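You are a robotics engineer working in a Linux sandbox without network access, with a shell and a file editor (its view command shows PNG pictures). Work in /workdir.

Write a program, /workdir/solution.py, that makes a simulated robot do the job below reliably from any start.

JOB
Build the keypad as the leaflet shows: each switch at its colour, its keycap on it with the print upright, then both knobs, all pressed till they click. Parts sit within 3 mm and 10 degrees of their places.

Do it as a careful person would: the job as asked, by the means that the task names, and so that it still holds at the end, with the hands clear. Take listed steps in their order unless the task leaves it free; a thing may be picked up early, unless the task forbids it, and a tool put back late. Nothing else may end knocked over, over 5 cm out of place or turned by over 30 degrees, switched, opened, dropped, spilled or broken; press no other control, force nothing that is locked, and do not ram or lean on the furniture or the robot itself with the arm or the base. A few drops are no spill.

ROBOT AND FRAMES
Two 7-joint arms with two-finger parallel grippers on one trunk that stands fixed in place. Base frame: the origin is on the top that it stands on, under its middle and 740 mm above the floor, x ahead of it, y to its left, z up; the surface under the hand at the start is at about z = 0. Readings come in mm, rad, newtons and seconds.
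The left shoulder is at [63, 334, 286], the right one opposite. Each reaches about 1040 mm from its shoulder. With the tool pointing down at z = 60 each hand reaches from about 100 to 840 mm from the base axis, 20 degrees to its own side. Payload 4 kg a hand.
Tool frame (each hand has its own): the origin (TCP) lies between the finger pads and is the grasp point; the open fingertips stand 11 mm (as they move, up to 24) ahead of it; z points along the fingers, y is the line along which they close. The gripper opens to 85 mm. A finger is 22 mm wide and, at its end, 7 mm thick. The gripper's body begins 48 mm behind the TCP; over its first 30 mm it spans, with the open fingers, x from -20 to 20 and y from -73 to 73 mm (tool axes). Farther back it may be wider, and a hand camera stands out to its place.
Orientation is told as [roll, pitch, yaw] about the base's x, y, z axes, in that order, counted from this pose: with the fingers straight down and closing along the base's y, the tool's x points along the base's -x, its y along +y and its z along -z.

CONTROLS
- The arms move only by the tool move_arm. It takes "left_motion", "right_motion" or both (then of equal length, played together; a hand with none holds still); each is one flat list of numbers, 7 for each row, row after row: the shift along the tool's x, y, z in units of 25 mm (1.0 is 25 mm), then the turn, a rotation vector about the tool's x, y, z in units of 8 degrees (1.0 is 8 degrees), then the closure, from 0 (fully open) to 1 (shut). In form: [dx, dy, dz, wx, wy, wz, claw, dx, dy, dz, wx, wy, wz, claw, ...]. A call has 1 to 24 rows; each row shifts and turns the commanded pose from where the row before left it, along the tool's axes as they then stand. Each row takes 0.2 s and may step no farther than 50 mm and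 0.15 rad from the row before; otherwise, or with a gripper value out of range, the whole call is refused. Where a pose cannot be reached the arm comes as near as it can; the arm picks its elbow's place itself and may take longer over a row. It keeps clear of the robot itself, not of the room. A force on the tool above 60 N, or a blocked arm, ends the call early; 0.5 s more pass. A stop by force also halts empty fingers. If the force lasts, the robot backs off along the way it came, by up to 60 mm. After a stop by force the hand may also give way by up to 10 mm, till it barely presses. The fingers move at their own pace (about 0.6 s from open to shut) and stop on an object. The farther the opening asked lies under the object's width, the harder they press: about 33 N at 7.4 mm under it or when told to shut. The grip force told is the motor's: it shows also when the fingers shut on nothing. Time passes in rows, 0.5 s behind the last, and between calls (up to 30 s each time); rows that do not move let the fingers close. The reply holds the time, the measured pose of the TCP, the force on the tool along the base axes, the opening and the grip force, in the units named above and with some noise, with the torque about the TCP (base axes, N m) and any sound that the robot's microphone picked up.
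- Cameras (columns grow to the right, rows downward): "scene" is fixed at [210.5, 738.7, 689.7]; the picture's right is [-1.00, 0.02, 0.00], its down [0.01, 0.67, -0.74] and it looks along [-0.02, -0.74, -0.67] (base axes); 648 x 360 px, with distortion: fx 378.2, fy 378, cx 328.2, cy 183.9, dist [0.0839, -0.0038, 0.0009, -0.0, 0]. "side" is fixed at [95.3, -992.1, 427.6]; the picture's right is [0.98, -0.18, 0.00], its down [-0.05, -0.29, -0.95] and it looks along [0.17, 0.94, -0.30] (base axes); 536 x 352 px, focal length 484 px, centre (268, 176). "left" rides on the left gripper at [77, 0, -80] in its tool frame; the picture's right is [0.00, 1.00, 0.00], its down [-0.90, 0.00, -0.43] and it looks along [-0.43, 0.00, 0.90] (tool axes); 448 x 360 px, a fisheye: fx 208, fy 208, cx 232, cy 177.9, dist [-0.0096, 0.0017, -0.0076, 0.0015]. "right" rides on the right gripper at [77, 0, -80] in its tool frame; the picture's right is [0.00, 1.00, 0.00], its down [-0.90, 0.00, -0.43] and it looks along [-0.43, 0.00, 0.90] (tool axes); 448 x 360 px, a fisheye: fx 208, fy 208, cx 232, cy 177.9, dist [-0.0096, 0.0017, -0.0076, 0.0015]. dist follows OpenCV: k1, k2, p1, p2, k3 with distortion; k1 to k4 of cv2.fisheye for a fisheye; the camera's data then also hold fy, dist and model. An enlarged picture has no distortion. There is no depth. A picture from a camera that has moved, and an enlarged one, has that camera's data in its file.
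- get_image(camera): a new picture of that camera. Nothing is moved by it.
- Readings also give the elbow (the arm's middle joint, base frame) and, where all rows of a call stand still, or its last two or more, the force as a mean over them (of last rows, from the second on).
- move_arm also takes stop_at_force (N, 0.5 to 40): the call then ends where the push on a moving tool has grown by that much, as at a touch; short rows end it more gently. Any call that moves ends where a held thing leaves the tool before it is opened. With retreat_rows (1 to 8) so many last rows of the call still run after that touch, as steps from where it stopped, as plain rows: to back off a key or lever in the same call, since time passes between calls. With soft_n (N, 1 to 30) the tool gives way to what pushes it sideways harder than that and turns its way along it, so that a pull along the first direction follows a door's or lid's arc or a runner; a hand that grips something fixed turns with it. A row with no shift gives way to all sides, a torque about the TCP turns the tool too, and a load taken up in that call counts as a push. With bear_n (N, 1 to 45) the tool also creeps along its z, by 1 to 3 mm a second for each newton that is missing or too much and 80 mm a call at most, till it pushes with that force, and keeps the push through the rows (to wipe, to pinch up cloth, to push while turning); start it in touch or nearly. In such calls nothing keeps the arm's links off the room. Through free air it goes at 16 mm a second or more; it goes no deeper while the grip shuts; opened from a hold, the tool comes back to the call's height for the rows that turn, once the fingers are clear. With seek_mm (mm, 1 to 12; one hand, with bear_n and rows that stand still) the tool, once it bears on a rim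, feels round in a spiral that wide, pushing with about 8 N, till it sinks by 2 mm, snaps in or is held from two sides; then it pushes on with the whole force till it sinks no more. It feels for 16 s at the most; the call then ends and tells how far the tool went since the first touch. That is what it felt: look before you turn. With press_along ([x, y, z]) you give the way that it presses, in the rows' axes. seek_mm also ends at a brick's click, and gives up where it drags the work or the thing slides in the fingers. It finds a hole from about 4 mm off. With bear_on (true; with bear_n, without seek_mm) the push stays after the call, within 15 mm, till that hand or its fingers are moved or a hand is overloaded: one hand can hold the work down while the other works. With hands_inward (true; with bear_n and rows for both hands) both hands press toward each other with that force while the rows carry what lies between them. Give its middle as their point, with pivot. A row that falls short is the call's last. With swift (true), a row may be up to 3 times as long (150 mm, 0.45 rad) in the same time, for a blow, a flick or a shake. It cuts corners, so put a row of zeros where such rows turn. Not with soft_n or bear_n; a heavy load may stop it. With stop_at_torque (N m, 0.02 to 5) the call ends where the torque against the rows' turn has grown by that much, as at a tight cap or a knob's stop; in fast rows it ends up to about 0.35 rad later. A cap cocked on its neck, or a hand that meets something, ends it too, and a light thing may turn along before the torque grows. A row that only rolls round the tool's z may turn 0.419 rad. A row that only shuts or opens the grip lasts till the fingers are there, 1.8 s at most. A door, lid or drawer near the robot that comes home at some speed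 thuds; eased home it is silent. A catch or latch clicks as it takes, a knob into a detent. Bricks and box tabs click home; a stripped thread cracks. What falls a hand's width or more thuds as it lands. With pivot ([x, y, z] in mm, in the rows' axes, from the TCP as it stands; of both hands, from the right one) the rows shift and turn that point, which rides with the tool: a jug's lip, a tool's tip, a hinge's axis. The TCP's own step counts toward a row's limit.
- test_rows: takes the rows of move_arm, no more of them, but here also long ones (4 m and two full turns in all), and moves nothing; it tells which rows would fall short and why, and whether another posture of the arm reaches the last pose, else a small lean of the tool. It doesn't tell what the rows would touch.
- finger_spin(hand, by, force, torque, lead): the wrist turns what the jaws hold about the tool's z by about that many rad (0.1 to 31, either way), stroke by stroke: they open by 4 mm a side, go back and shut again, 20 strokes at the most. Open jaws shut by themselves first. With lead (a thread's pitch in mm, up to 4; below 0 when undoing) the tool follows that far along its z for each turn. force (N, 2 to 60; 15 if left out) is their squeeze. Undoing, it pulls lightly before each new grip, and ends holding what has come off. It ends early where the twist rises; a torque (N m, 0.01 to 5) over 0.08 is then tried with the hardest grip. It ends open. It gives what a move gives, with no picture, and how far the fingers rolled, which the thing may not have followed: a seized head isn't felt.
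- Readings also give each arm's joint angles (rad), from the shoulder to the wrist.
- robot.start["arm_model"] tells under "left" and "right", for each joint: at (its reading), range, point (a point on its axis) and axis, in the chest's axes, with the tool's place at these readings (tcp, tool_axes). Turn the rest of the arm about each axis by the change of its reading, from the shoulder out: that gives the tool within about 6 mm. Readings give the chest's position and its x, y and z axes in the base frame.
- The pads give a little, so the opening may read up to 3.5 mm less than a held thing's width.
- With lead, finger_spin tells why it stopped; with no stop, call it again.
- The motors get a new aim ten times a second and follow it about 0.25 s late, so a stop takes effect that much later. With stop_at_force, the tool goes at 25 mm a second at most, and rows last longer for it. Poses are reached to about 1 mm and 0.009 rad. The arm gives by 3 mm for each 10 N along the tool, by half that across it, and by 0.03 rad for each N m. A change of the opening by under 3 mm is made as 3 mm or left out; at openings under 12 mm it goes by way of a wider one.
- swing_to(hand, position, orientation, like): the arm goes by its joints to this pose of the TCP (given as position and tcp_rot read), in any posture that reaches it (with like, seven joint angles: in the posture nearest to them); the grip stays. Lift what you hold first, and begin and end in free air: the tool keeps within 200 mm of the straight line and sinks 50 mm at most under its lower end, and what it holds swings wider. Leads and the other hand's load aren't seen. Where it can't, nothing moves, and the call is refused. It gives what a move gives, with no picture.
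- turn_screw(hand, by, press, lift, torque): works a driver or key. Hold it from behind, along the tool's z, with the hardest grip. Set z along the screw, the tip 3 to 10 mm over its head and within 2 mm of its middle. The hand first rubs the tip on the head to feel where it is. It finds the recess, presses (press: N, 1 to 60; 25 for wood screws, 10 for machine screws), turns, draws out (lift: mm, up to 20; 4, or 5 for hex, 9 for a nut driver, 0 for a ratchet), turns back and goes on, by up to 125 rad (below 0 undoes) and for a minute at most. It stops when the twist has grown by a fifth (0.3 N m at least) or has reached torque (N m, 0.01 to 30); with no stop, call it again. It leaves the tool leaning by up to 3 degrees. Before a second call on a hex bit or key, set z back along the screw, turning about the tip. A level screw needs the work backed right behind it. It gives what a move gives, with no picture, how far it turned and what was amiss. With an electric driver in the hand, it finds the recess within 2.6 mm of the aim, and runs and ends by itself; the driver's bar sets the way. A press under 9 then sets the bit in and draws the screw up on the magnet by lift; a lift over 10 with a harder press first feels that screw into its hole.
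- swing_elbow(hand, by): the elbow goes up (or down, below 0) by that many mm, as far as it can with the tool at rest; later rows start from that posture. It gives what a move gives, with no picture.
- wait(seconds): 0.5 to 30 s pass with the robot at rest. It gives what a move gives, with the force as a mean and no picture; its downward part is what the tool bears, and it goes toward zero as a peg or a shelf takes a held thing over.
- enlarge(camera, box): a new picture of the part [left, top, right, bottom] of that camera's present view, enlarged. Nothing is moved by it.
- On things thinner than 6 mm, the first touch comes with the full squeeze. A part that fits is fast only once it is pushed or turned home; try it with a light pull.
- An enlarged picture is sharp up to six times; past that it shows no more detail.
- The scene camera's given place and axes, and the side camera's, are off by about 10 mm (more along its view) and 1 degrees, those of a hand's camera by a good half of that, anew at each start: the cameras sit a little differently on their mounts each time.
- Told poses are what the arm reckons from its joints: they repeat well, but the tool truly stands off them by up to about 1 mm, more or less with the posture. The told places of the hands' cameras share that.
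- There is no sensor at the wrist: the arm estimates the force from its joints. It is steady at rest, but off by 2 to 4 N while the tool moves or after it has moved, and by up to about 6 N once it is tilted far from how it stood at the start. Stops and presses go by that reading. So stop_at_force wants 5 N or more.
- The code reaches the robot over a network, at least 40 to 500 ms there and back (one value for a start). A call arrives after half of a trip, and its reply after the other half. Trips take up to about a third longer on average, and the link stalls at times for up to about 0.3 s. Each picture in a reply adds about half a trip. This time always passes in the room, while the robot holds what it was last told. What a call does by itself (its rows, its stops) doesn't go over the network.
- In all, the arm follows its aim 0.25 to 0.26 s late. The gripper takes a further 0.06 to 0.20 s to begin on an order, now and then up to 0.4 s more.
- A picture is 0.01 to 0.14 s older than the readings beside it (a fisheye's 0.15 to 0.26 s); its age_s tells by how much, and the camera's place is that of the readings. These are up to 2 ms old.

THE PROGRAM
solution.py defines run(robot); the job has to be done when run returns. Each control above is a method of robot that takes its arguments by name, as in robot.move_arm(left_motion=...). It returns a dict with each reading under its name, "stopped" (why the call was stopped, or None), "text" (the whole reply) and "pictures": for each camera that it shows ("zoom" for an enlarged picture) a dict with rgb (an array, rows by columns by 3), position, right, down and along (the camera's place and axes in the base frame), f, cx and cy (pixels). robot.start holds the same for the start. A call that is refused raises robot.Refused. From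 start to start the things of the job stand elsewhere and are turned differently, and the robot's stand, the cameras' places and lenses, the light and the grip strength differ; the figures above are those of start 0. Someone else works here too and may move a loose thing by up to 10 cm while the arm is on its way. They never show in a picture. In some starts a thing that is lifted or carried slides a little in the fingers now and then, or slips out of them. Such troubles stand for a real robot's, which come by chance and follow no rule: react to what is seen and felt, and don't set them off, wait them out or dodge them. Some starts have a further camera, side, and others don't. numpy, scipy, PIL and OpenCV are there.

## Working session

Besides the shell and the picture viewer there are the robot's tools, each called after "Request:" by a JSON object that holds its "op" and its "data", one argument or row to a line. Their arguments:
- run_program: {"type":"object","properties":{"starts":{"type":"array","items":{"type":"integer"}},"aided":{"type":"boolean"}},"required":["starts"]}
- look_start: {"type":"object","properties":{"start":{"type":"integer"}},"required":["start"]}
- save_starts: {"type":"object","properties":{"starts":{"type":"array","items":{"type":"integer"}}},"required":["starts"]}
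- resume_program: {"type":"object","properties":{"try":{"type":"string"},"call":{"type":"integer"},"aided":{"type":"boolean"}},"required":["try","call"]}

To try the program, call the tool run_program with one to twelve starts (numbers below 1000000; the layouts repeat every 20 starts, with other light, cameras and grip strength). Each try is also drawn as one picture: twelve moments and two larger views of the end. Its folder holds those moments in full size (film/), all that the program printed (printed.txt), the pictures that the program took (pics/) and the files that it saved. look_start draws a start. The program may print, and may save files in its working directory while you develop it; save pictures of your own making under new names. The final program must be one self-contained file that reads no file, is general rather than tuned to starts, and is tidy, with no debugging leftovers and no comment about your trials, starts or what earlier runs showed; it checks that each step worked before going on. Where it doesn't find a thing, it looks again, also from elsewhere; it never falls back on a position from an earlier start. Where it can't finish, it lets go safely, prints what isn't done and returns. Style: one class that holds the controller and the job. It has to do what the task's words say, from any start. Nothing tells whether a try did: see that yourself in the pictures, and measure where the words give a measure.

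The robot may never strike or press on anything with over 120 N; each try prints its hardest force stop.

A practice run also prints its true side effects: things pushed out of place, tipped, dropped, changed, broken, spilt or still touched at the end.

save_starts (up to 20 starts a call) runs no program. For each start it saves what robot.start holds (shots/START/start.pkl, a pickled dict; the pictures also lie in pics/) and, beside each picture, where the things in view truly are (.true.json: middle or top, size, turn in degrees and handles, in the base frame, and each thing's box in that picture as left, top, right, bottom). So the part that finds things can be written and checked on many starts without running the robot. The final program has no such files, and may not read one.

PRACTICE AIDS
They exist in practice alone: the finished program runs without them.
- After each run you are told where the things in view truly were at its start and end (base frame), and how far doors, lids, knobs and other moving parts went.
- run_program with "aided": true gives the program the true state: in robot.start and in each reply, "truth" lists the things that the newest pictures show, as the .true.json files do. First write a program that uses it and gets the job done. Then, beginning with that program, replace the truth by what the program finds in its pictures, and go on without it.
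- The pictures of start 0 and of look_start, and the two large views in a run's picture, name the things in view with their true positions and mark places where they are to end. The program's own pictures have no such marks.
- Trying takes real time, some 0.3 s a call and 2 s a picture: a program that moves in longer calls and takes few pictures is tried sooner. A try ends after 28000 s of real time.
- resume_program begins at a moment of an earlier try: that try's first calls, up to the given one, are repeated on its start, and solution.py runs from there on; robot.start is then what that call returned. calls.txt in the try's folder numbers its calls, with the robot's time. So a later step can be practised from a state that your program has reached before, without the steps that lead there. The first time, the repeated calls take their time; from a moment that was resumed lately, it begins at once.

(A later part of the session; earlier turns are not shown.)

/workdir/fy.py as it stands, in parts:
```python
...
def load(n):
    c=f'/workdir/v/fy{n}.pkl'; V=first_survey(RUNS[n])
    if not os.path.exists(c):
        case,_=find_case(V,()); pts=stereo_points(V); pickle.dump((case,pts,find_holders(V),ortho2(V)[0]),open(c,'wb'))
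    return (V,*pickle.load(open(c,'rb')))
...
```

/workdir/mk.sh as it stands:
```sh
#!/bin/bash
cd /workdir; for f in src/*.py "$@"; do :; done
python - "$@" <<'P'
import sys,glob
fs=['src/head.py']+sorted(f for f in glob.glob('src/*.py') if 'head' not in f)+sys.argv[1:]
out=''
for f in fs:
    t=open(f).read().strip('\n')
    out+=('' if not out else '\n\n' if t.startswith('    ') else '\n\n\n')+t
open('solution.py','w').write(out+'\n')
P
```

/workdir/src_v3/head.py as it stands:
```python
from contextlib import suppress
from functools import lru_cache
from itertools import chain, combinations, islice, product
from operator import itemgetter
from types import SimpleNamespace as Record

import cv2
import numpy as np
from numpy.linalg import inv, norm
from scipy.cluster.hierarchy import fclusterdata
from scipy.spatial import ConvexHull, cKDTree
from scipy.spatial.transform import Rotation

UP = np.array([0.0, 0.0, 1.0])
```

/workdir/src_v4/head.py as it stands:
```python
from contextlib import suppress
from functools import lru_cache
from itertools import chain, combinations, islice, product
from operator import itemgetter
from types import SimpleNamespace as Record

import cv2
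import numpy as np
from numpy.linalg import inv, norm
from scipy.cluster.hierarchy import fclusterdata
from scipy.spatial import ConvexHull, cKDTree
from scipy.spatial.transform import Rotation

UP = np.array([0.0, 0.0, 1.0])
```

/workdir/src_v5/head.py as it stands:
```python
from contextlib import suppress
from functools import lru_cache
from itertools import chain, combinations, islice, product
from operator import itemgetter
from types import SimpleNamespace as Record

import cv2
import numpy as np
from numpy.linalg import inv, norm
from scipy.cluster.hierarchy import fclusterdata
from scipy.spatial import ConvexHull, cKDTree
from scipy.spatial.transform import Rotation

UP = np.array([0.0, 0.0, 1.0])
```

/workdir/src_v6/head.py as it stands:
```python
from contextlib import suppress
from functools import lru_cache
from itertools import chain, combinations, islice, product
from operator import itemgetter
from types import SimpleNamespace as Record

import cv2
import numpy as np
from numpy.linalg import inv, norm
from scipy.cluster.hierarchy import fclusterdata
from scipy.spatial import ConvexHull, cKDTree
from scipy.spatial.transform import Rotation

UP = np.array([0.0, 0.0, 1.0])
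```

View /workdir/runs/029_start56/film.png

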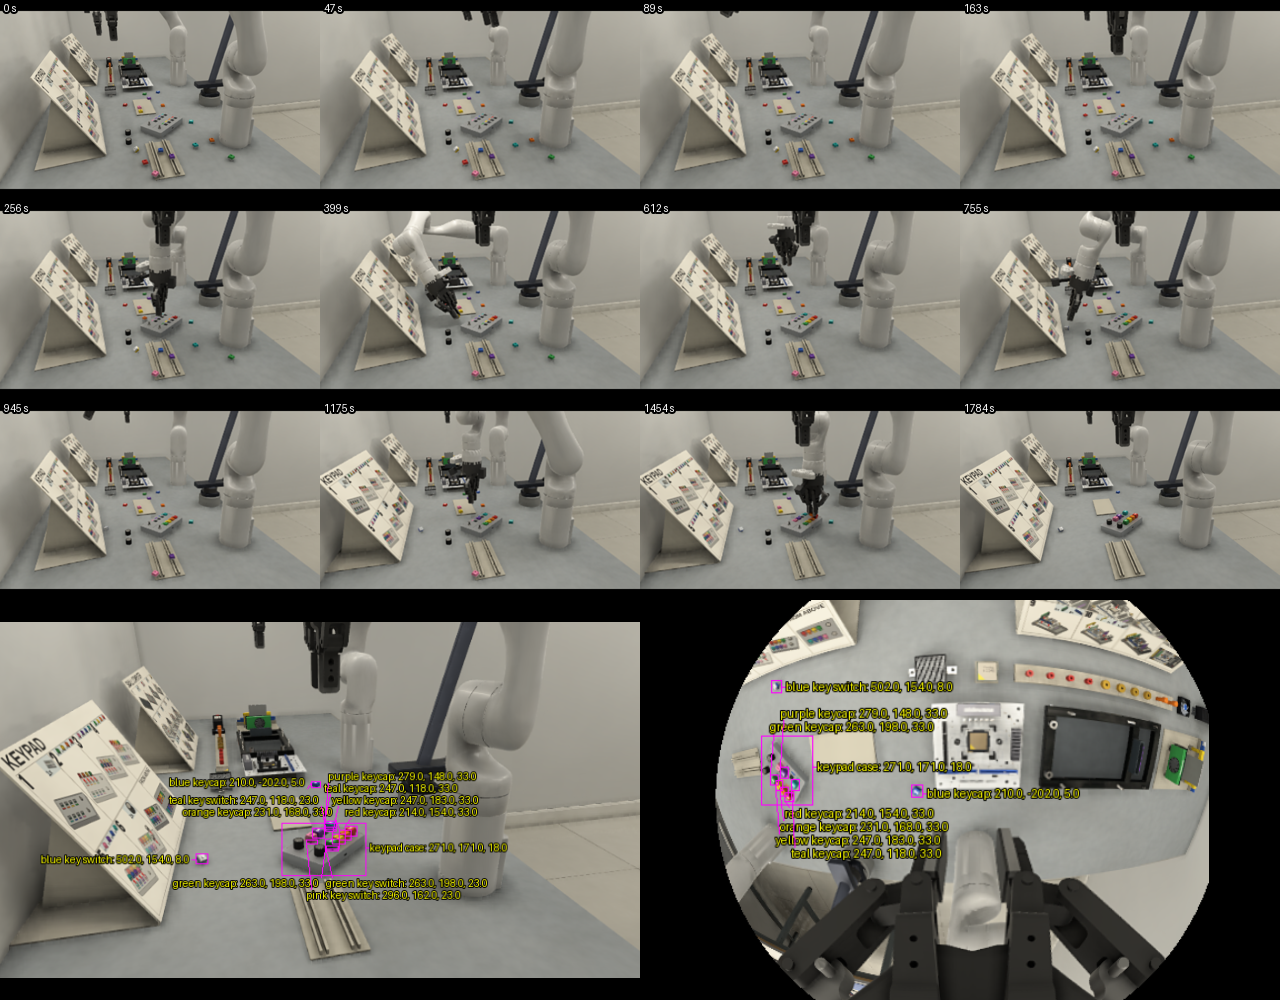

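```bash
cd /workdir && ls runs/029_start56 && ls runs/029_start56/pics | wc -l && head -c 1500 runs/029_start56/calls.txt && cat dev.py
```

```text
calls.txt
film
film.png
pics
printed.txt
solution.py
832
1 1.3 s move_arm
2 1.6 s test_rows
3 5.9 s move_arm
4 8.5 s move_arm
5 11.3 s swing_to
6 12.5 s move_arm
7 12.9 s test_rows
8 16.3 s move_arm
9 19.5 s move_arm
10 20.5 s move_arm
11 20.8 s test_rows
12 22.6 s move_arm
13 24.5 s swing_to
14 24.8 s enlarge
15 25.3 s enlarge
16 25.7 s test_rows
17 27.9 s move_arm
18 28.2 s enlarge
19 28.6 s enlarge
20 30.5 s test_rows
21 33.3 s move_arm
22 33.6 s test_rows
23 35.4 s move_arm
24 35.7 s enlarge
25 36.2 s enlarge
26 36.6 s test_rows
27 38.8 s move_arm
28 39.1 s enlarge
29 39.6 s enlarge
30 41.6 s test_rows
31 44.4 s move_arm
32 44.7 s test_rows
33 45.9 s move_arm
34 46.2 s enlarge
35 46.6 s enlarge
36 47.0 s enlarge
37 47.5 s enlarge
38 47.9 s enlarge
39 48.4 s enlarge
40 48.9 s test_rows
41 50.7 s move_arm
42 51.0 s enlarge
43 51.5 s enlarge
44 51.9 s enlarge
45 52.3 s enlarge
46 52.7 s enlarge
47 53.1 s enlarge
48 53.6 s test_rows
49 55.8 s move_arm
50 56.0 s enlarge
51 56.5 s enlarge
52 56.9 s enlarge
53 57.4 s enlarge
54 57.8 s enlarge
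55 58.3 s enlarge
56 58.7 s test_rows
57 60.3 s move_arm
58 60.6 s enlarge
59 61.0 s enlarge
60 61.5 s enlarge
61 61.9 s enlarge
62 62.3 s enlarge
63 62.8 s enlarge
64 63.3 s test_rows
65 64.9 s move_arm
66 65.2 s enlarge
67 65.6 s enlarge
68 66.1 s enlarge
69 66.5 s enlarge
70 66.9 s enlarge
71 67.3 s enlarge
72 67.8 s test_rows
73 69.0 s move_arm
74 69.3 s enlarge
75 69.7 s enlarge
76 70.1 s enlarge
77 70.6 s enlarge
78 71.0 s enlarge
79 71.5 s enlarge
80 71.9 s test_rows
81 73.8 s move_arm
82 import pickle,time,functools,traceback,os
def p6(T): return np.r_[T[:3,3],np.degrees(Rotation.from_matrix(T[:3,:3]).as_rotvec())].round(1)
def run(robot):
    np.set_printoptions(suppress=True,linewidth=200,precision=1)
    log=open('log.txt','w',buffering=1); S=Record(calls=0,depth=0,pics=0,last=robot.start,t0=time.time())
    def say(*a): print('%4d'%S.calls,' '*S.depth,*a,file=log)
    q0={h:robot.start[h+'_joint angles'] for h in SHOULDERS}; J=[]
    class R:
        Refused=robot.Refused; start=robot.start
        def __getattr__(s,n):
            def f(**a):
                S.calls+=1
                try: r=getattr(robot,n)(**a)
                except robot.Refused as e: say('REFUSED',n,e); raise
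                if n=='test_rows':
                    if 'short' in r['text']: say('~',r['text'][:150])
                    return r
                S.last=r
                if n in('swing_to','swing_elbow'): h=a['hand']; say('SW',n,h,np.round(q0[h],2),'->',np.round(r[h+'_joint angles'],2),r[h+'_elbow'],r['stopped'])
                for h in q0: q0[h]=r.get(h+'_joint angles',q0[h])
                if n=='move_arm': h='left' if 'left_motion' in a else 'right'; J.append((S.calls,h=='left',*r[h+'_position'],*r[h+'_elbow'],*q0[h]))
                if n=='move_arm':
                    h='left' if 'left_motion' in a else 'right'
                    ex=[l[:130] for l in r['text'].split('\n') if not l.startswith(('left_','right_','chest','time','truth','left j','right j','head pan','stops so far'))]
                    hp=[l for l in ex if l.startswith('hardest press')]; ex=[l for l in ex if l not in hp]
                    if hp and hp[0]!=getattr(S,'hp',None): S.hp=hp[0]; say('HARD',h,hp[0],r[h+'_position'],r[h+'_elbow'])
                    if ex or 'stop_at_force' in a: say('>',h,r[h+'_position'],'F',r[h+'_force'],'w',r[h+'_grip_width'],a.get('stop_at_force',''),[e[:22] if 'as much as' in e or 'changed by' in e else e for e in ex])
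                return r
            return f
    def short(x):
        if isinstance(x,np.ndarray): return str(p6(x)) if x.shape==(4,4) else str(x.round(1)) if x.size<7 else '[..]'
        if isinstance(x,Record):
            d=vars(x)
            if 'side' in d: return x.side
            if 'at' in d: return f'{x.colour}-{x.kind.name}'
            if 'belief' in d: return f"{x.colour}@{x.place.round()}"+(f" {x.kind.name} T{angle(x.frame[:3,2],UP):.0f}" if x.frame is not None else '')
            if 'hold' in d: return f"PLAN {x.arm.side} {x.part.colour} lean{angle(x.hold.tool[:3,2],-UP):.0f} yaw{heading(x.hold.tool[:3,0]):.0f} open{x.hold.opening} cost{x.hold.cost:.1f} held{p6(x.held)} spin{x.spin} goal{x.goal[:3,3].round()} gl{angle(x.goal[:3,2],-UP):.0f} T{angle((x.goal@x.held)[:3,2],UP):.0f}"
            if 'name' in d: return x.name
            return 'rec'
        if isinstance(x,(tuple,list)): return '('+' '.join(map(short,x[:4]))+')'
        return '%.2f'%x if isinstance(x,float) else str(x)
    k=KeypadBuilder(R())
    def wrap_(n,pre):
        f=getattr(k,n)
        def g(*a,**kw):
            if pre: say(n,*map(short,a)); S.depth+=1
            r=f(*a,**kw)
            if pre: S.depth-=1
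            if not pre or r is not None: say('=',n,*([] if pre else map(short,a)),'->',short(r))
            return r
        setattr(k,n,g)
    for n in ('fit','survey','take','insert','put_down','search_case','press_with_tips'): wrap_(n,True)
    for n in ('inspect','choose','seen_in_hand','is_in','feel','secure'): wrap_(n,False)
    G=globals()
    def wrapf(n,fmt):
        f=G[n]
        def g(*a,**kw):
            r=f(*a,**kw); say('.',n,fmt(r,a)); return r
        G[n]=g
    wrapf('find_mount',lambda r,a:(p6(inv(MOUNT)@r[0]),round(r[1],2)))
    wrapf('identify',lambda r,a:short(r)); wrapf('print_upright',lambda r,a:round(r[1],2))
    wrapf('fit_case',lambda r,a:short(r))
    pic=k.picture; keep=[]
    def picture(arm,c,h):
        v=pic(arm,c,h); S.pics+=1
        keep.append(dict(call=S.calls,jpg=cv2.imencode('.jpg',v.rgb,[1,97])[1],f=v.f,cx=v.centre[0],cy=v.centre[1],tool=k.tool(arm),opening=k.width(arm),side=arm.side,mount=arm.mount,white=arm.white,truth=S.last.get('truth'),case=k.case,seated=k.seated,held=arm.load and arm.load.held))
        return v
    k.picture=picture
    try:
        k.build(); un=[s for s in STEPS if not among(s,k.done)]; print('undone',[short(s) for s in un],'calls',S.calls,'real',round(time.time()-S.t0))
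    except Exception:
        print(traceback.format_exc()[-260:]); say(traceback.format_exc())
    np.save('joints.npy',np.array(J)); print('cpu',round(time.process_time()))
    pickle.dump(keep,open('views.pkl','wb'))
```

```bash
cd /workdir && ./mk.sh dev.py && ls runs/029_start56/film && python - <<'E'
from PIL import Image
import glob
fs=sorted(glob.glob('runs/029_start56/film/*'))
print(fs)
E
awk '{print $4}' runs/029_start56/calls.txt | sort | uniq -c
```

```text
00_0s.png
01_47s.png
02_89s.png
03_163s.png
04_256s.png
05_399s.png
06_612s.png
07_755s.png
08_945s.png
09_1175s.png
10_1454s.png
11_1784s.png
['runs/029_start56/film/00_0s.png', 'runs/029_start56/film/01_47s.png', 'runs/029_start56/film/02_89s.png', 'runs/029_start56/film/03_163s.png', 'runs/029_start56/film/04_256s.png', 'runs/029_start56/film/05_399s.png', 'runs/029_start56/film/06_612s.png', 'runs/029_start56/film/07_755s.png', 'runs/029_start56/film/08_945s.png', 'runs/029_start56/film/09_1175s.png', 'runs/029_start56/film/10_1454s.png', 'runs/029_start56/film/11_1784s.png']
    412 enlarge
    652 move_arm
      2 swing_elbow
     10 swing_to
    288 test_rows
```

Request:
{"op": "run_program", "data": {
  "starts": [56]
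}}

```text
start 56: the program ran to its end; ended at 1841 s after 1542 calls; force stops 0; side effects: none; picture: runs/030_start56/film.png
truly, at the start (base frame, mm): keypad case middle [272.0, 175.0, 18.0], turned 41.0 degrees; red key switch middle [372.0, 389.0, 9.0], turned 10.0 degrees; red keycap middle [397.0, -66.0, 5.0], turned -114.0 degrees; orange key switch middle [135.0, 324.0, 9.0], turned 83.0 degrees; orange keycap middle [226.0, -18.0, 5.0], turned -4.0 degrees; yellow key switch middle [389.0, 316.0, 8.0], turned -177.0 degrees; yellow keycap middle [337.0, 36.0, 11.0], turned -84.0 degrees; green key switch middle [119.0, 422.0, 9.0], turned 123.0 degrees; green keycap middle [285.0, -192.0, 5.0], turned 148.0 degrees; teal key switch middle [199.0, 339.0, 9.0], turned 103.0 degrees; teal keycap middle [153.0, 171.0, 5.0], turned 156.0 degrees; blue key switch middle [317.0, 347.0, 13.0], turned 82.0 degrees; blue keycap middle [210.0, -202.0, 5.0], turned 51.0 degrees; purple key switch middle [293.0, 392.0, 18.0], turned -90.0 degrees; purple keycap middle [275.0, -109.0, 11.0], turned -170.0 degrees; pink key switch middle [354.0, 447.0, 13.0], turned -138.0 degrees
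truly, at the end (base frame, mm): keypad case middle [270.0, 168.0, 18.0], turned 42.0 degrees; red key switch middle [213.0, 150.0, 23.0], turned 132.0 degrees; red keycap middle [213.0, 150.0, 33.0], turned 42.0 degrees; orange key switch middle [230.0, 165.0, 23.0], turned 42.0 degrees; orange keycap middle [230.0, 165.0, 33.0], turned 42.0 degrees; yellow key switch middle [246.0, 179.0, 23.0], turned 42.0 degrees; yellow keycap middle [246.0, 179.0, 33.0], turned 42.0 degrees; green key switch middle [262.0, 194.0, 23.0], turned 42.0 degrees; green keycap middle [262.0, 194.0, 33.0], turned 42.0 degrees; teal key switch middle [245.0, 114.0, 23.0], turned 132.0 degrees; teal keycap middle [245.0, 114.0, 33.0], turned 42.0 degrees; blue key switch middle [262.0, 129.0, 23.0], turned 42.0 degrees; blue keycap middle [262.0, 129.0, 33.0], turned 42.0 degrees; purple key switch middle [278.0, 144.0, 23.0], turned -48.0 degrees; purple keycap middle [278.0, 144.0, 33.0], turned 42.0 degrees; pink key switch middle [294.0, 158.0, 23.0], turned -138.0 degrees
undone [] calls 1542 real 1548
cpu 132
```

```bash
cd /workdir && python sm.py runs/030_start56 | cut -c1-420 | head -80
```

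```text
== runs/030_start56 short 3 undone [] calls 1542 real 1548
cpu 132
   plain: Rd1.2 Ld1.1 Ld0.8 Ld1.4 Rd0.9 Rd1.4 Rd0.9 Rd-0.0
   111 red-switch  i L P i R d1.2 *25
   179 orange-switch  i i R30 P i R d1.9 *25
   253 yellow-switch  i i R30 P i R45 P i R36 d1.9 *25
   358 green-switch  i L30 P i R d3.2 *25
   578 red-keycap  i R {heard: thud} SEC! I! S! i R45 P i R30 P i R {stopped in row 5 (right hand): SLIP} ISIN! ISIN! SEC! i I! S! i R15 P S! i R d0.3 *25
   1067 orange-keycap  i R P i R d0.1 *25
   1175 green-keycap  i R P i R d0.6 *25
   1247 teal-keycap  i R P i R d0.9 *25
   1317 blue-keycap  i L P i R d0.7 *40
   1500 black-knob  i L d1.0 *25 {heard: pop} *
```

```bash
cd /workdir && ls runs/029_start56/pics | head -8; cat runs/029_start56/pics/$(ls runs/029_start56/pics | grep json | sed -n 100p); cat rv.py; cat sm.py
```

```text
000_left.json
000_left.png
000_right.json
000_right.png
000_scene.json
000_scene.png
000_side.json
000_side.png
{"position": [287.6, 222.8, 161.2], "right": [0.674, -0.7388, 0.0015], "down": [-0.6683, -0.6087, 0.4276], "along": [-0.315, -0.2892, -0.9039], "f": 1214.4, "cx": 211.4, "cy": 106.8, "age_s": 0.212}from off import *
def views(run,a=0,b=10**9):
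    out=[]
    for p in pickle.load(open(f'/workdir/runs/{run}/views.pkl','rb')):
        if a<=p['call']<=b:
            p['rgb']=cv2.imdecode(p['jpg'],1); v=mkview(p); v.p=p; v.call=p['call']; out.append(v)
    return out
def sheet(vs,name,cols=4,size=300):
    ims=[]
    for v in vs:
        im=cv2.resize(getattr(v,'im',v.rgb[:,:,::-1]),(size,size),interpolation=cv2.INTER_AREA); cv2.putText(im,f"{v.call} {v.arm.side[0]}",(4,16),0,0.55,(0,255,255),2); ims.append(im)
    while len(ims)%cols: ims.append(ims[0]*0)
    cv2.imwrite(f'/workdir/v/{name}.png',np.vstack([np.hstack(ims[i:i+cols]) for i in range(0,len(ims),cols)]))
if __name__=='__main__':
    vs=[v for r in sys.argv[2:] for v in views(sys.argv[1],*map(int,r.split('-')))]
    sheet(vs,'s',min(len(vs),5),260)
import sys,re,glob
# one line per step: counts of sub-steps and anything unusual
for d in sys.argv[1:]:
    L=open(d+'/log.txt').read().split('\n'); out=[]; cur=None; steps=[]
    for l in L:
        b=re.sub(r"'hardest press[^']*'|'stops so far[^']*'","''",l[5:].strip())
        if b.startswith('fit '): cur=dict(name=b[4:],start=l[:4].strip(),ev=''); steps.append(cur)
        if cur is None: continue
        e=''
        if b.startswith('= inspect'): e='i' if b.endswith('True') else 'I!'
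        elif b.startswith('= choose') and b.endswith('None'): e='C!'
        elif b.startswith('take '): e=b.split()[2][0].upper()+('' if 'lean0 ' in b else re.search(r'lean(\d+)',b)[1])
        elif b.startswith('= take') and b.endswith('False'): e='T!'
        elif b.startswith('put_down'): e='P'
        elif b.startswith('survey'): e='S!'
        elif b.startswith('search_case'): e='SC!'
        elif b.startswith('press_with'): e='tips!'
        elif b.startswith('= secure') and b.endswith('False'): e='SEC!'
        elif b.startswith('DROP'): e=b
        elif b.startswith('= is_in') and b.endswith('False'): e='ISIN!'
        elif b.startswith('= fit') and b.endswith('False'): e='FAIL!'
        elif b.startswith('= feel') and ' 7 1.00 ' in b: e='d%.1f'%(float(b.split()[-1])-2.5)
        elif b.startswith('>'):
            m=re.search(r" (\S*) \[('|\")",b)
            if 'snap' in b: e='*'+(m[1] if m else '')
            rest=[x for x in re.findall(r"""['"]([a-z][^'"]*)""",b) if not x.startswith(('heard: snap','hardest press','stopped in row','left j','right j','s z of')) or len(x)>24 and x.startswith('stopped')]
            if rest: e+='{'+rest[0].replace('the held thing left the tool','SLIP').split(';')[0][-40:]+'}'
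        elif b.startswith(('REFUSED','Traceback','HARD')): e=b[:80]
        if e: cur['ev']+=' '+e
    print('==',d,'short',sum('~' in l[:12] for l in L),open(d+'/printed.txt').read().strip()[-200:])
    plain=[s for s in steps if re.fullmatch(r'( i)+ [LR] d\S+ \*\d+',s['ev'])]
    print('   plain:',' '.join(''.join(s['ev'].split()[-3:]).replace('*25','') for s in plain))
    for s in steps:
        if s not in plain: print('  ',s['start'],s['name'],s['ev'][:330])
```

```bash
cd /workdir && cat > tl.py <<'E'
import sys,json,glob,numpy as np,os
run=sys.argv[1]; a,b=float(sys.argv[2]),float(sys.argv[3])
calls=[l.split() for l in open(f'runs/{run}/calls.txt')]
en=[c for c in calls if c[3]=='enlarge']
js=sorted(f for f in glob.glob(f'runs/{run}/pics/*.json') if '/000_' not in f and 'true' not in f)
print(len(en),len(js),js[:2])
prev=None;line=''
for c,f in zip(en,js):
    if a<=float(c[1])<=b:
        d=json.load(open(f)); e=np.array(d['position'])
        im=None
        from PIL import Image
        w,h=Image.open(f.replace('.json','.png')).size
        r=np.array(d['along'])+np.array(d['right'])*(w/2-d['cx'])/d['f']+np.array(d['down'])*(h/2-d['cy'])/d['f']
        p=e+r*(12-e[2])/r[2]
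        if prev is not None and np.linalg.norm(prev-e)<1 and e[2]>330: print('.',end='');continue
        prev=e
        print('\n',c[0],c[1],os.path.basename(f)[:3],e.round().astype(int),'->',p[:2].round().astype(int),end='')
E
python tl.py 029_start56 600 1250
```

```text
412 412 ['runs/029_start56/pics/018_zoom.json', 'runs/029_start56/pics/019_zoom.json']

 475 608.6 131 [330  93 150] -> [260 165]
 482 620.6 132 [330  93 163] -> [270 155]
 485 622.9 132 [357  45 169] -> [338 -15]
 493 634.0 133 [403 -46 149] -> [336  -9]
 496 636.4 133 [337 -13 181] -> [335  -8]
 500 642.1 134 [343 -84 136] -> [335  -9]
 511 659.0 134 [343 -84 114] -> [334  -9]
 514 661.2 135 [351 216 176] -> [274 163]
 518 666.4 135 [352 215 149] -> [290 155]
 519 666.9 135 [352 215 149] -> [279 145]
 520 667.3 135 [352 215 162] -> [288 154]
 521 667.7 135 [415 354 172] -> [371 402]
 522 668.1 136 [371 240 172] -> [415 192]
 523 668.6 136 [472 234 152] -> [405 193]
 526 671.2 137 [412 204 176] -> [407 201]
 527 671.6 137 [476 235 131] -> [408 202]
 528 672.0 137 [475 235 110] -> [408 202]
 529 672.5 138 [367 240 175] -> [270 181]
 530 673.0 138 [367 238 154] -> [284 219]
 531 673.4 138 [367 238 154] -> [262 215]
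 534 676.4 138 [409 455 153] -> [371 377]
 535 676.8 139 [367 239 152] -> [278 218]
 536 677.3 139 [373 204 169] -> [411 263]
 537 677.7 139 [424 294 166] -> [409 255]
 538 678.1 140 [414 267 176] -> [409 262]
 539 678.6 140 [473 303 130] -> [411 263]
 542 681.0 141 [473 303 109] -> [411 263]
 543 681.4 141 [381 238 175] -> [283 170]
 544 681.8 141 [380 237 153] -> [318 180]
 545 682.2 141 [380 237 154] -> [303 165]
 546 682.7 142 [380 237 154] -> [315 176]
 547 683.1 147 [373 382 183] -> [366 385]
 550 685.5 150 [384 312 138] -> [366 396]
 551 685.9 168 [397 115 169] -> [415  43]
 552 686.4 171 [481  61 149] -> [396  56]
 553 686.9 184 [410  63 180] -> [406  59]
 554 687.3 187 [470  98 136] -> [407  59]
 555 687.8 191 [470  98 114] -> [407  59]
 561 696.6 196 [271 210 169] -> [255 163]
 562 697.0 198 [271 209 145] -> [208 150]
 563 697.4 199 [271 209 145] -> [202 143]
 564 697.9 206 [272 209 154] -> [212 152]
 565 698.3 212 [248  35 172] -> [230 -26]
 566 698.7 215 [294 -55 152] -> [226 -18]
 569 701.4 221 [245 261 212] -> [134 328]
 570 701.8 224 [188 347 228] -> [139 323]
 571 702.2 235 [243 261 136] -> [139 322]
 572 702.6 238 [262 309  77] -> [138 322]
 573 703.1 255 [349 157 169] -> [331  98]
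 574 703.5 258 [395  67 149] -> [329 104]
 577 706.5 265 [335 108 181] -> [331 104]
 578 706.9 268 [396 144 137] -> [331 105]
 579 707.4 273 [396 144 115] -> [332 105]
 580 707.8 277 [290 225 168] -> [258 167]
 581 708.3 279 [288 224 146] -> [224 164]
 582 708.7 280 [289 224 146] -> [218 157]
 585 711.1 287 [289 224 155] -> [228 166]
 586 711.5 291 [328  91 172] -> [343  29]
 587 712.0 294 [413  36 152] -> [336  35]
 588 712.5 302 [404 258 172] -> [392 323]
 589 712.9 305 [451 349 153] -> [379 302]
 590 713.3 316 [339 263 171] -> [389 314]
 593 715.9 319 [394 316 152] -> [389 315]
 594 716.3 337 [364 149 168] -> [324 107]
 595 716.8 340 [263 145 148] -> [330 108]
 596 717.3 349 [408  61 150] -> [331 103]
 597 717.7 352 [440  42  76] -> [333 102]
 598 718.2 372 [324 164 168] -> [368 119]
 603 730.0 375 [426 159 148] -> [361 120]
 606 733.0 383 [345 128 156] -> [358 120]
 614 765.0 387 [358 121 139] -> [357 120]
 617 767.2 393 [305 238 169] -> [261 170]
 629 787.4 395 [305 238 144] -> [242 178]
 632 790.4 396 [305 238 144] -> [234 171]
 637 813.2 403 [305 238 169] -> [260 169]
 640 815.7 405 [304 238 145] -> [242 178]
 648 827.0 406 [305 238 145] -> [235 171]
 651 829.9 412 [305 238 155] -> [244 181]
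 661 854.5 420 [189 386 163] -> [130 437]
 664 856.6 423 [180 487 145] -> [128 417]
 680 881.9 430 [189 527 136] -> [125 415]
 683 884.2 433 [226 492  78] -> [111 413]
 691 907.5 449 [322 100 170] -> [387 113]
 694 909.9 452 [414  54 150] -> [367 125]
 705 929.2 464 [382 123 181] -> [377 119]
 706 929.6 467 [441 159 136] -> [378 120]
 707 930.1 471 [442 158 114] -> [378 119]
 708 930.5 475 [321 253 168] -> [265 173]
 709 931.0 478 [321 252 145] -> [257 192]
 710 931.4 479 [321 252 145] -> [251 186]
 713 933.9 485 [321 252 154] -> [261 195]
 714 934.4 490 [196 265 165] -> [204 348]
 715 934.8 493 [198 368 169] -> [203 339]
 716 935.2 501 [247 298 181] -> [201 339]
 717 935.6 504 [275 356 136] -> [201 337]
 718 936.1 508 [274 356 115] -> [201 337]
 721 939.1 513 [305 174 169] -> [261 153]
 722 939.5 515 [305 173 144] -> [241 112]
 723 940.0 516 [306 173 144] -> [234 106]
 724 940.4 522 [305 173 154] -> [243 115]
 725 940.8 530 [301 301 175] -> [335 359]
 726 941.3 533 [352 390 163] -> [321 341]
 729 943.6 541 [315 340 186] -> [311 346]
 730 944.0 544 [304 271 141] -> [313 358]
 731 944.5 548 [305 271 119] -> [314 360]
 732 944.9 560 [297 213 174] -> [331 273]
 733 945.3 563 [347 303 163] -> [317 254]
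 734 945.9 567 [344 210 439] -> [415 543].....
 742 950.4 575 [344  80 439] -> [415 413].....
 752 958.3 583 [510  80 521] -> [1235  759].....
 761 965.2 592 [510 190 521] -> [1235  869].....
 769 970.3 600 [510 290 521] -> [1235  967].....
 777 975.3 611 [ 345 -210  439] -> [419 125].....
 785 979.8 619 [345 -80 438] -> [416 255].....
 820 1045.9 627 [510 -78 521] -> [1229  601].....
 859 1118.8 635 [ 510 -190  520] -> [1228  490].....
 887 1155.9 643 [ 511 -290  521] -> [1230  392].....
 908 1184.1 654 [416 202 160] -> [486 139]
 911 1186.5 657 [503 147 169] -> [478 145]
 917 1191.2 666 [393 105 164] -> [476 154]
 920 1193.3 669 [367 156 110] -> [477 154]
 924 1199.0 681 [408 147 160] -> [486 152]
 933 1209.8 684 [511 150 164] -> [480 150]
 936 1212.2 690 [400 154 162] -> [479 150]
 939 1216.3 693 [483 152 158] -> [479 151]
 942 1218.6 701 [417 207 155] -> [486 146]
```

```bash
cd /workdir && awk '$1>=578 && $1<=1067' runs/030_start56/log.txt | grep -v "^ *[0-9]* *>" | grep -v "SW\|fit_case\|feel" | cut -c1-200
```

```text
 578   = is_in left pink-switch -> True
 578   = secure left pink-switch -> True
 578  = fit -> True
 578  fit red-keycap
 585   . identify (keycap [397.  -65.9  -0.    0.   -0.   66.4] 0.95)
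 585   . print_upright 0.67
 585   = inspect red@[397. -66.   3.] keycap T0 -> True
 590   = choose red@[397. -66.   3.] keycap T0 red-keycap -> PLAN right red lean0 yaw-24 open28 cost0.8 held[ -0.    0.   28.5 127.3 127.3   0. ] spin0 goal[214. 158.  57.] gl0 T0
 590   take PLAN right red lean0 yaw-24 open28 cost0.8 held[ -0.    0.   28.5 127.3 127.3   0. ] spin0 goal[214. 158.  57.] gl0 T0
 602    = seen_in_hand right -> ([   0.6    0.1   29.4   -0.  -180.     0.3] 0.85)
 603   = take -> True
 603   insert right red-keycap 0
 607   = secure right red-keycap -> False
 614   = inspect red@[356. -15.  12.] -> False
 614   survey ((210 -15) (80 -15) (80 30) (190 30))
 702   = survey -> True
 709   . identify (keycap [496.2   2.1   9.8 -23.5 178.3   2.3] 0.89)
 709   = inspect red@[496.   2.   7.] keycap T179 -> True
 711   = choose red@[496.   2.   7.] keycap T179 red-keycap -> PLAN right red lean45 yaw15 open28 cost1.6 held[  2.1  -0.   24.2 -68.4   0.  166.5] spinNone goal[343.  98.  30.] gl34 T101
 711   take PLAN right red lean45 yaw15 open28 cost1.6 held[  2.1  -0.   24.2 -68.4   0.  166.5] spinNone goal[343.  98.  30.] gl34 T101
 723   = take -> True
 723   put_down right red-keycap ([ 342.7   97.6   30.3 -158.7   42.5   48.5])
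 738   . identify (keycap [ 332.2  102.9    8.9 -118.5   33.2  101.6] 0.95)
 738   = inspect red@[330. 104.   8.] keycap T99 -> True
 740   = choose red@[330. 104.   8.] keycap T99 red-keycap -> PLAN right red lean30 yaw149 open25 cost3.8 held[  -8.8    0.    24.9 -148.6    0.  -101.6] spinNone goal[353. 108.  26.] gl50 T19
 740   take PLAN right red lean30 yaw149 open25 cost3.8 held[  -8.8    0.    24.9 -148.6    0.  -101.6] spinNone goal[353. 108.  26.] gl50 T19
 756   = take -> True
 756   put_down right red-keycap ([ 352.8  107.6   25.6 -125.   -72.1  -58.3])
 779   . identify (keycap [361.3 121.6   0.5  -0.   -0.   60.7] 0.96)
 779   . print_upright 0.67
 779   = inspect red@[361. 122.   3.] keycap T0 -> True
 781   = choose red@[361. 122.   3.] keycap T0 red-keycap -> PLAN right red lean0 yaw151 open28 cost0.0 held[ -0.   0.  27. 180.  -0.  -0.] spin0 goal[215. 157.  54.] gl0 T0
 781   take PLAN right red lean0 yaw151 open28 cost0.0 held[ -0.   0.  27. 180.  -0.  -0.] spin0 goal[215. 157.  54.] gl0 T0
 793    = seen_in_hand right -> ([  0.1  -0.2  26.5  -0.3 179.7  -0. ] 0.88)
 794   = take -> True
 794   insert right red-keycap 0
 800   = is_in right red-keycap -> False
 801   = is_in right red-keycap -> False
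 801   = secure right red-keycap -> False
 808   . identify (switch [214.6 156.5  14.5  -0.    0.   41.8] 0.83)
 808   = inspect red@[215. 157.  23.] switch T0 -> True
 815   . identify (keycap [ 456.  -428.6   12.2   64.   -32.   -64.6] 0.47)
 821   . identify (keycap [ 452.2 -430.9   13.9   -7.1   68.1   29.5] 0.45)
 828   . identify (keycap [ 451.1 -432.7   18.8   60.    82.    54.8] 0.45)
 828   = inspect red@[ 456. -432.   12.] -> False
 828   survey ((210 -15) (80 -15) (80 30) (190 30))
 915   = survey -> True
 922   . identify (keycap [239.5 150.7  21.9  -0.   -0.    5.3] 0.92)
 922   . print_upright 0.67
 922   = inspect red@[239. 151.  25.] keycap T0 -> True
 924   = choose red@[239. 151.  25.] keycap T0 red-keycap -> PLAN right red lean15 yaw110 open32 cost1.6 held[  -0.8   -0.    29.2 -178.5   -0.   -23.5] spinNone goal[206. 253.  30.] gl10 T5
 924   take PLAN right red lean15 yaw110 open32 cost1.6 held[  -0.8   -0.    29.2 -178.5   -0.   -23.5] spinNone goal[206. 253.  30.] gl10 T5
 937   = take -> True
 937   put_down right red-keycap ([ 206.   252.7   29.7 -170.8  -45.8  -14.9])
 944   survey ((210 -15) (80 -15) (80 30) (190 30))
1033   = survey -> True
1041   . identify (keycap [210.  255.1  -0.2   0.   -0.   29.2] 0.95)
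1041   . print_upright 0.7
1041   = inspect red@[210. 255.   3.] keycap T0 -> True
1043   = choose red@[210. 255.   3.] keycap T0 red-keycap -> PLAN right red lean0 yaw29 open28 cost0.0 held[   0.   -0.   27. -180.    0.    0.] spin0 goal[215. 157.  56.] gl0 T0
1043   take PLAN right red lean0 yaw29 open28 cost0.0 held[   0.   -0.   27. -180.    0.    0.] spin0 goal[215. 157.  56.] gl0 T0
1054    = seen_in_hand right -> ([   0.2   -0.1   26.3    0.5 -179.2   -0.2] 0.76)
1055   = take -> True
1055   insert right red-keycap 0
1061    = seen_in_hand right -> ([   0.2   -0.1   26.2    0.4 -179.1    0.1] 0.79)
1067   = is_in right red-keycap -> True
1067   = secure right red-keycap -> True
1067  = fit -> True
1067  fit orange-keycap
```

```bash
cd /workdir && sed -i "s/js=sorted(f for f in glob.glob(f'runs\/{run}\/pics\/\*.json') if '\/000_' not in f and 'true' not in f)/js=sorted((f for f in glob.glob(f'runs\/{run}\/pics\/*.json') if '\/000_' not in f and 'true' not in f),key=lambda f:int(os.path.basename(f).split('_')[0]))/; s/os.path.basename(f)\[:3\]/os.path.basename(f).split('_')[0]/" tl.py && python tl.py 029_start56 600 1790 | awk '{printf "%s | ", $0; if (NR%2==0) print ""}' | head -75
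```

```text
412 412 ['runs/029_start56/pics/018_zoom.json', 'runs/029_start56/pics/019_zoom.json'] |  | 
 475 608.6 522 [305 173 154] -> [243 115] |  482 620.6 530 [301 301 175] -> [335 359] | 
 485 622.9 533 [352 390 163] -> [321 341] |  493 634.0 541 [315 340 186] -> [311 346] | 
 496 636.4 544 [304 271 141] -> [313 358] |  500 642.1 548 [305 271 119] -> [314 360] | 
 511 659.0 560 [297 213 174] -> [331 273] |  514 661.2 563 [347 303 163] -> [317 254] | 
 518 666.4 567 [344 210 439] -> [415 543]..... |  526 671.2 575 [344  80 439] -> [415 413]..... | 
 534 676.4 583 [510  80 521] -> [1235  759]..... |  542 681.0 592 [510 190 521] -> [1235  869]..... | 
 550 685.5 600 [510 290 521] -> [1235  967]..... |  561 696.6 611 [ 345 -210  439] -> [419 125]..... | 
 569 701.4 619 [345 -80 438] -> [416 255]..... |  577 706.5 627 [510 -78 521] -> [1229  601]..... | 
 585 711.1 635 [ 510 -190  520] -> [1228  490]..... |  593 715.9 643 [ 511 -290  521] -> [1230  392]..... | 
 603 730.0 654 [416 202 160] -> [486 139] |  606 733.0 657 [503 147 169] -> [478 145] | 
 614 765.0 666 [393 105 164] -> [476 154] |  617 767.2 669 [367 156 110] -> [477 154] | 
 629 787.4 681 [408 147 160] -> [486 152] |  632 790.4 684 [511 150 164] -> [480 150] | 
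 637 813.2 690 [400 154 162] -> [479 150] |  640 815.7 693 [483 152 158] -> [479 151] | 
 648 827.0 701 [417 207 155] -> [486 146] |  651 829.9 704 [505 153 167] -> [480 150] | 
 661 854.5 715 [428 102 176] -> [481 154] |  664 856.6 718 [484 153 158] -> [474 149] | 
 680 881.9 734 [408 157 161] -> [500 143] |  683 884.2 737 [510 154 165] -> [478 145] | 
 691 907.5 746 [383 148 151] -> [477 158] |  694 909.9 749 [345 146  77] -> [491 157] | 
 705 929.2 760 [345 210 440] -> [418 544]..... |  713 933.9 768 [345  80 440] -> [417 413]..... | 
 721 939.1 776 [510  80 522] -> [1233  761]..... |  729 943.6 784 [510 190 521] -> [1232  869]..... | 
 737 948.2 793 [510 291 521] -> [1231  969]..... |  747 956.0 803 [ 344 -209  439] -> [416 121]..... | 
 756 963.0 812 [345 -79 439] -> [417 251]..... |  764 968.2 820 [511 -79 520] -> [1224  593]..... | 
 772 973.0 828 [ 511 -189  520] -> [1225  483]..... |  780 977.6 836 [ 512 -289  520] -> [1225  383]..... | 
 789 990.5 845 [418 203 158] -> [489 139] |  792 993.5 848 [506 147 169] -> [482 146] | 
 802 1020.5 859 [398 146 197] -> [487 157] |  805 1022.6 862 [399 146 137] -> [490 156] | 
 817 1043.5 874 [408 156 161] -> [500 140] |  820 1045.9 877 [511 153 166] -> [478 145] | 
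 832 1080.3 890 [389 106 156] -> [482 163] |  836 1084.1 894 [446 161 153] -> [482 162] | 
 846 1098.1 904 [420 109 156] -> [487 167] |  849 1100.6 907 [506 163 166] -> [482 162] | 
 856 1116.5 915 [439 100 156] -> [506 158] |  859 1118.8 918 [526 155 166] -> [501 153] | 
 866 1132.3 925 [276 351 175] -> [311 410] |  869 1134.7 928 [327 439 163] -> [297 392] | 
 876 1142.9 935 [329 442 192] -> [290 378] |  879 1145.2 938 [368 392 147] -> [279 387] | 
 883 1150.8 942 [368 391 124] -> [276 387] |  887 1155.9 946 [337 201 171] -> [261 153] | 
 889 1157.7 948 [337 202 146] -> [266 130] |  890 1158.2 949 [337 202 146] -> [258 124] | 
 896 1169.2 955 [336 201 155] -> [270 136] |  901 1175.5 961 [357  44 173] -> [336 -29] | 
 904 1177.8 964 [403 -46 152] -> [326  -7] |  908 1184.1 968 [397 415 174] -> [352 464] | 
 911 1186.5 971 [392 516 153] -> [353 439] |  917 1191.2 977 [359 452 186] -> [358 444] | 
 920 1193.3 980 [410 499 141] -> [348 437] |  924 1199.0 984 [410 498 119] -> [347 436] | 
 933 1209.8 993 [331 159 192] -> [315 231] |  936 1212.2 996 [378 249 172] -> [294 195] | 
 939 1216.3 999 [322 216 175] -> [356 275] |  942 1218.6 1002 [375 305 162] -> [342 256] | 
 949 1251.6 1010 [416 212 156] -> [342 261] |  952 1253.7 1013 [446 189  82] -> [333 271] | 
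 967 1277.8 1028 [341 164 168] -> [393 110] |  970 1280.2 1031 [442 158 148] -> [371 113] | 
 977 1294.9 1038 [351  33 150] -> [368 117] |  980 1297.2 1041 [341  -3  76] -> [374 133] | 
 996 1321.5 1058 [301 138 168] -> [345  92] |  999 1324.0 1061 [307  38 148] -> [345 113] | 
 1010 1340.5 1072 [350  18 169] -> [346 105] |  1013 1343.2 1075 [336  94 157] -> [345 104] | 
 1017 1349.0 1079 [343 105 139] -> [346 104] |  1021 1354.0 1083 [353 217 169] -> [272 164] | 
 1023 1356.0 1085 [354 217 145] -> [289 157] |  1024 1356.5 1086 [354 217 145] -> [282 150] | 
 1030 1367.9 1092 [353 216 155] -> [292 158] |  1037 1377.7 1099 [439 100 156] -> [506 158] | 
 1040 1380.0 1103 [526 155 166] -> [501 153] |  1043 1384.6 1106 [416 -12 172] -> [398 -74] | 
 1046 1386.9 1109 [ 462 -103  152] -> [395 -66] |  1052 1391.6 1115 [402 -69 176] -> [396 -68] | 
 1055 1393.9 1118 [467 -96 131] -> [399 -69] |  1059 1399.4 1122 [468 -96 109] -> [401 -70] | 
 1064 1407.8 1127 [163 214 176] -> [264 165] |  1066 1409.6 1129 [162 214 150] -> [223 151] | 
 1067 1410.1 1130 [162 214 150] -> [232 141] |  1073 1421.1 1136 [163 214 162] -> [225 149] | 
 1077 1426.5 1140 [235  38 172] -> [222 -20] |  1080 1428.8 1143 [150 -17 152] -> [229 -15] | 
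 1089 1440.1 1152 [233 -18 175] -> [226 -20] |  1092 1442.2 1155 [302 -23 130] -> [230 -20] | 
 1096 1447.7 1159 [302 -22 108] -> [231 -20] |  1100 1452.3 1163 [288 223 176] -> [259 167] | 
 1102 1454.1 1166 [288 223 149] -> [225 163] |  1103 1454.6 1167 [288 223 149] -> [215 153] | 
 1109 1465.5 1173 [288 223 161] -> [223 161] |  1113 1470.3 1177 [328  91 172] -> [343  30] | 
 1116 1472.7 1180 [413  36 152] -> [336  35] |  1123 1480.4 1187 [337  30 180] -> [334  36] | 
 1126 1482.6 1190 [344 -40 136] -> [334  35] |  1130 1488.4 1194 [344 -40 113] -> [334  35] | 
 1136 1497.0 1200 [304 236 176] -> [262 171] |  1138 1498.8 1202 [304 237 148] -> [242 177] | 
 1139 1499.3 1203 [304 237 148] -> [231 166] |  1145 1510.3 1209 [303 237 161] -> [240 176] | 
 1151 1518.8 1215 [ 329 -100  150] -> [ 281 -199] |  1154 1521.7 1218 [ 324 -202  166] -> [ 284 -188] | 
 1162 1533.7 1227 [ 278 -189  175] -> [ 285 -189] |  1165 1536.1 1230 [ 219 -150  130] -> [ 282 -188] | 
 1169 1541.8 1234 [ 220 -151  107] -> [ 281 -187] |  1174 1549.0 1239 [319 252 175] -> [267 174] | 
 1176 1550.8 1241 [319 252 148] -> [258 192] |  1177 1551.3 1242 [319 252 148] -> [247 181] | 
 1183 1562.3 1248 [318 252 161] -> [256 190] |  1188 1568.7 1253 [208 188 172] -> [151 171] | 
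 1191 1571.1 1256 [118 234 152] -> [159 167] |  1198 1577.5 1263 [147 174 175] -> [153 173] | 
 1201 1579.7 1266 [ 83 203 130] -> [149 174] |  1205 1585.9 1270 [ 83 202 107] -> [148 175] | 
 1211 1593.9 1276 [302 171 176] -> [261 152] |  1213 1595.7 1278 [302 170 150] -> [242 111] | 
 1214 1596.2 1279 [302 170 150] -> [231 101] |  1220 1607.2 1285 [303 171 161] -> [240 110] | 
 1225 1613.5 1290 [296 -56 172] -> [ 277 -117] |  1228 1616.0 1294 [ 342 -146  152] -> [ 273 -109] | 
 1236 1626.0 1302 [ 273 -101  182] -> [ 276 -108] |  1239 1628.1 1305 [261 -33 136] -> [ 276 -108] | 
 1243 1633.9 1309 [261 -34 115] -> [ 277 -107] |  1249 1642.8 1315 [331  93 176] -> [267 169] | 
 1251 1644.5 1317 [330  93 150] -> [270 155] |  1252 1645.1 1318 [330  93 150] -> [260 165] | 
 1258 1655.8 1324 [330  93 163] -> [270 155] |  1262 1659.8 1328 [357  45 169] -> [338 -15] | 
```

```bash
cd /workdir && cat > ps.py <<'E'
import sys,cv2,numpy as np
run=sys.argv[1]; ims=[]
for n in sys.argv[2:]:
    im=cv2.resize(cv2.imread(f'runs/{run}/pics/{int(n):03d}_zoom.png'),(230,230),interpolation=cv2.INTER_AREA); cv2.putText(im,n,(4,16),0,0.55,(0,255,255),2); ims.append(im)
c=min(6,len(ims))
while len(ims)%c: ims.append(ims[0]*0)
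cv2.imwrite('v/s.png',np.vstack([np.hstack(ims[i:i+c]) for i in range(0,len(ims),c)]))
E
python ps.py 029_start56 654 657 666 669 681 684 690 693 701 704 715 718 734 737 746 749 845 848 859 862 874 877 890 894 904 907 915 918 1099 1103; sed -n 800,862p runs/029_start56/calls.txt | tr '\n' ';'
```

```text
800 1019.0 s move_arm;801 1020.1 s move_arm;802 1020.5 s enlarge;803 1020.9 s test_rows;804 1022.3 s move_arm;805 1022.6 s enlarge;806 1024.1 s move_arm;807 1026.7 s move_arm;808 1028.3 s move_arm;809 1029.9 s move_arm;810 1031.1 s move_arm;811 1033.0 s move_arm;812 1033.4 s test_rows;813 1036.0 s move_arm;814 1039.1 s move_arm;815 1041.8 s move_arm;816 1043.2 s move_arm;817 1043.5 s enlarge;818 1044.0 s test_rows;819 1045.6 s move_arm;820 1045.9 s enlarge;821 1059.0 s test_rows;822 1061.2 s move_arm;823 1063.5 s move_arm;824 1068.5 s swing_to;825 1068.9 s test_rows;826 1069.2 s test_rows;827 1070.7 s move_arm;828 1071.1 s test_rows;829 1075.2 s move_arm;830 1078.0 s move_arm;831 1080.0 s swing_elbow;832 1080.3 s enlarge;833 1080.8 s test_rows;834 1082.7 s move_arm;835 1083.8 s move_arm;836 1084.1 s enlarge;837 1085.6 s move_arm;838 1088.3 s move_arm;839 1089.7 s move_arm;840 1091.1 s move_arm;841 1092.2 s move_arm;842 1094.1 s move_arm;843 1094.4 s test_rows;844 1096.6 s move_arm;845 1097.8 s move_arm;846 1098.1 s enlarge;847 1098.5 s test_rows;848 1100.3 s move_arm;849 1100.6 s enlarge;850 1102.4 s test_rows;851 1105.4 s move_arm;852 1108.8 s move_arm;853 1109.6 s test_rows;854 1113.4 s move_arm;855 1116.2 s move_arm;856 1116.5 s enlarge;857 1116.9 s test_rows;858 1118.5 s move_arm;859 1118.8 s enlarge;860 1121.0 s test_rows;861 1124.2 s move_arm;862 1127.0 s move_arm;
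```

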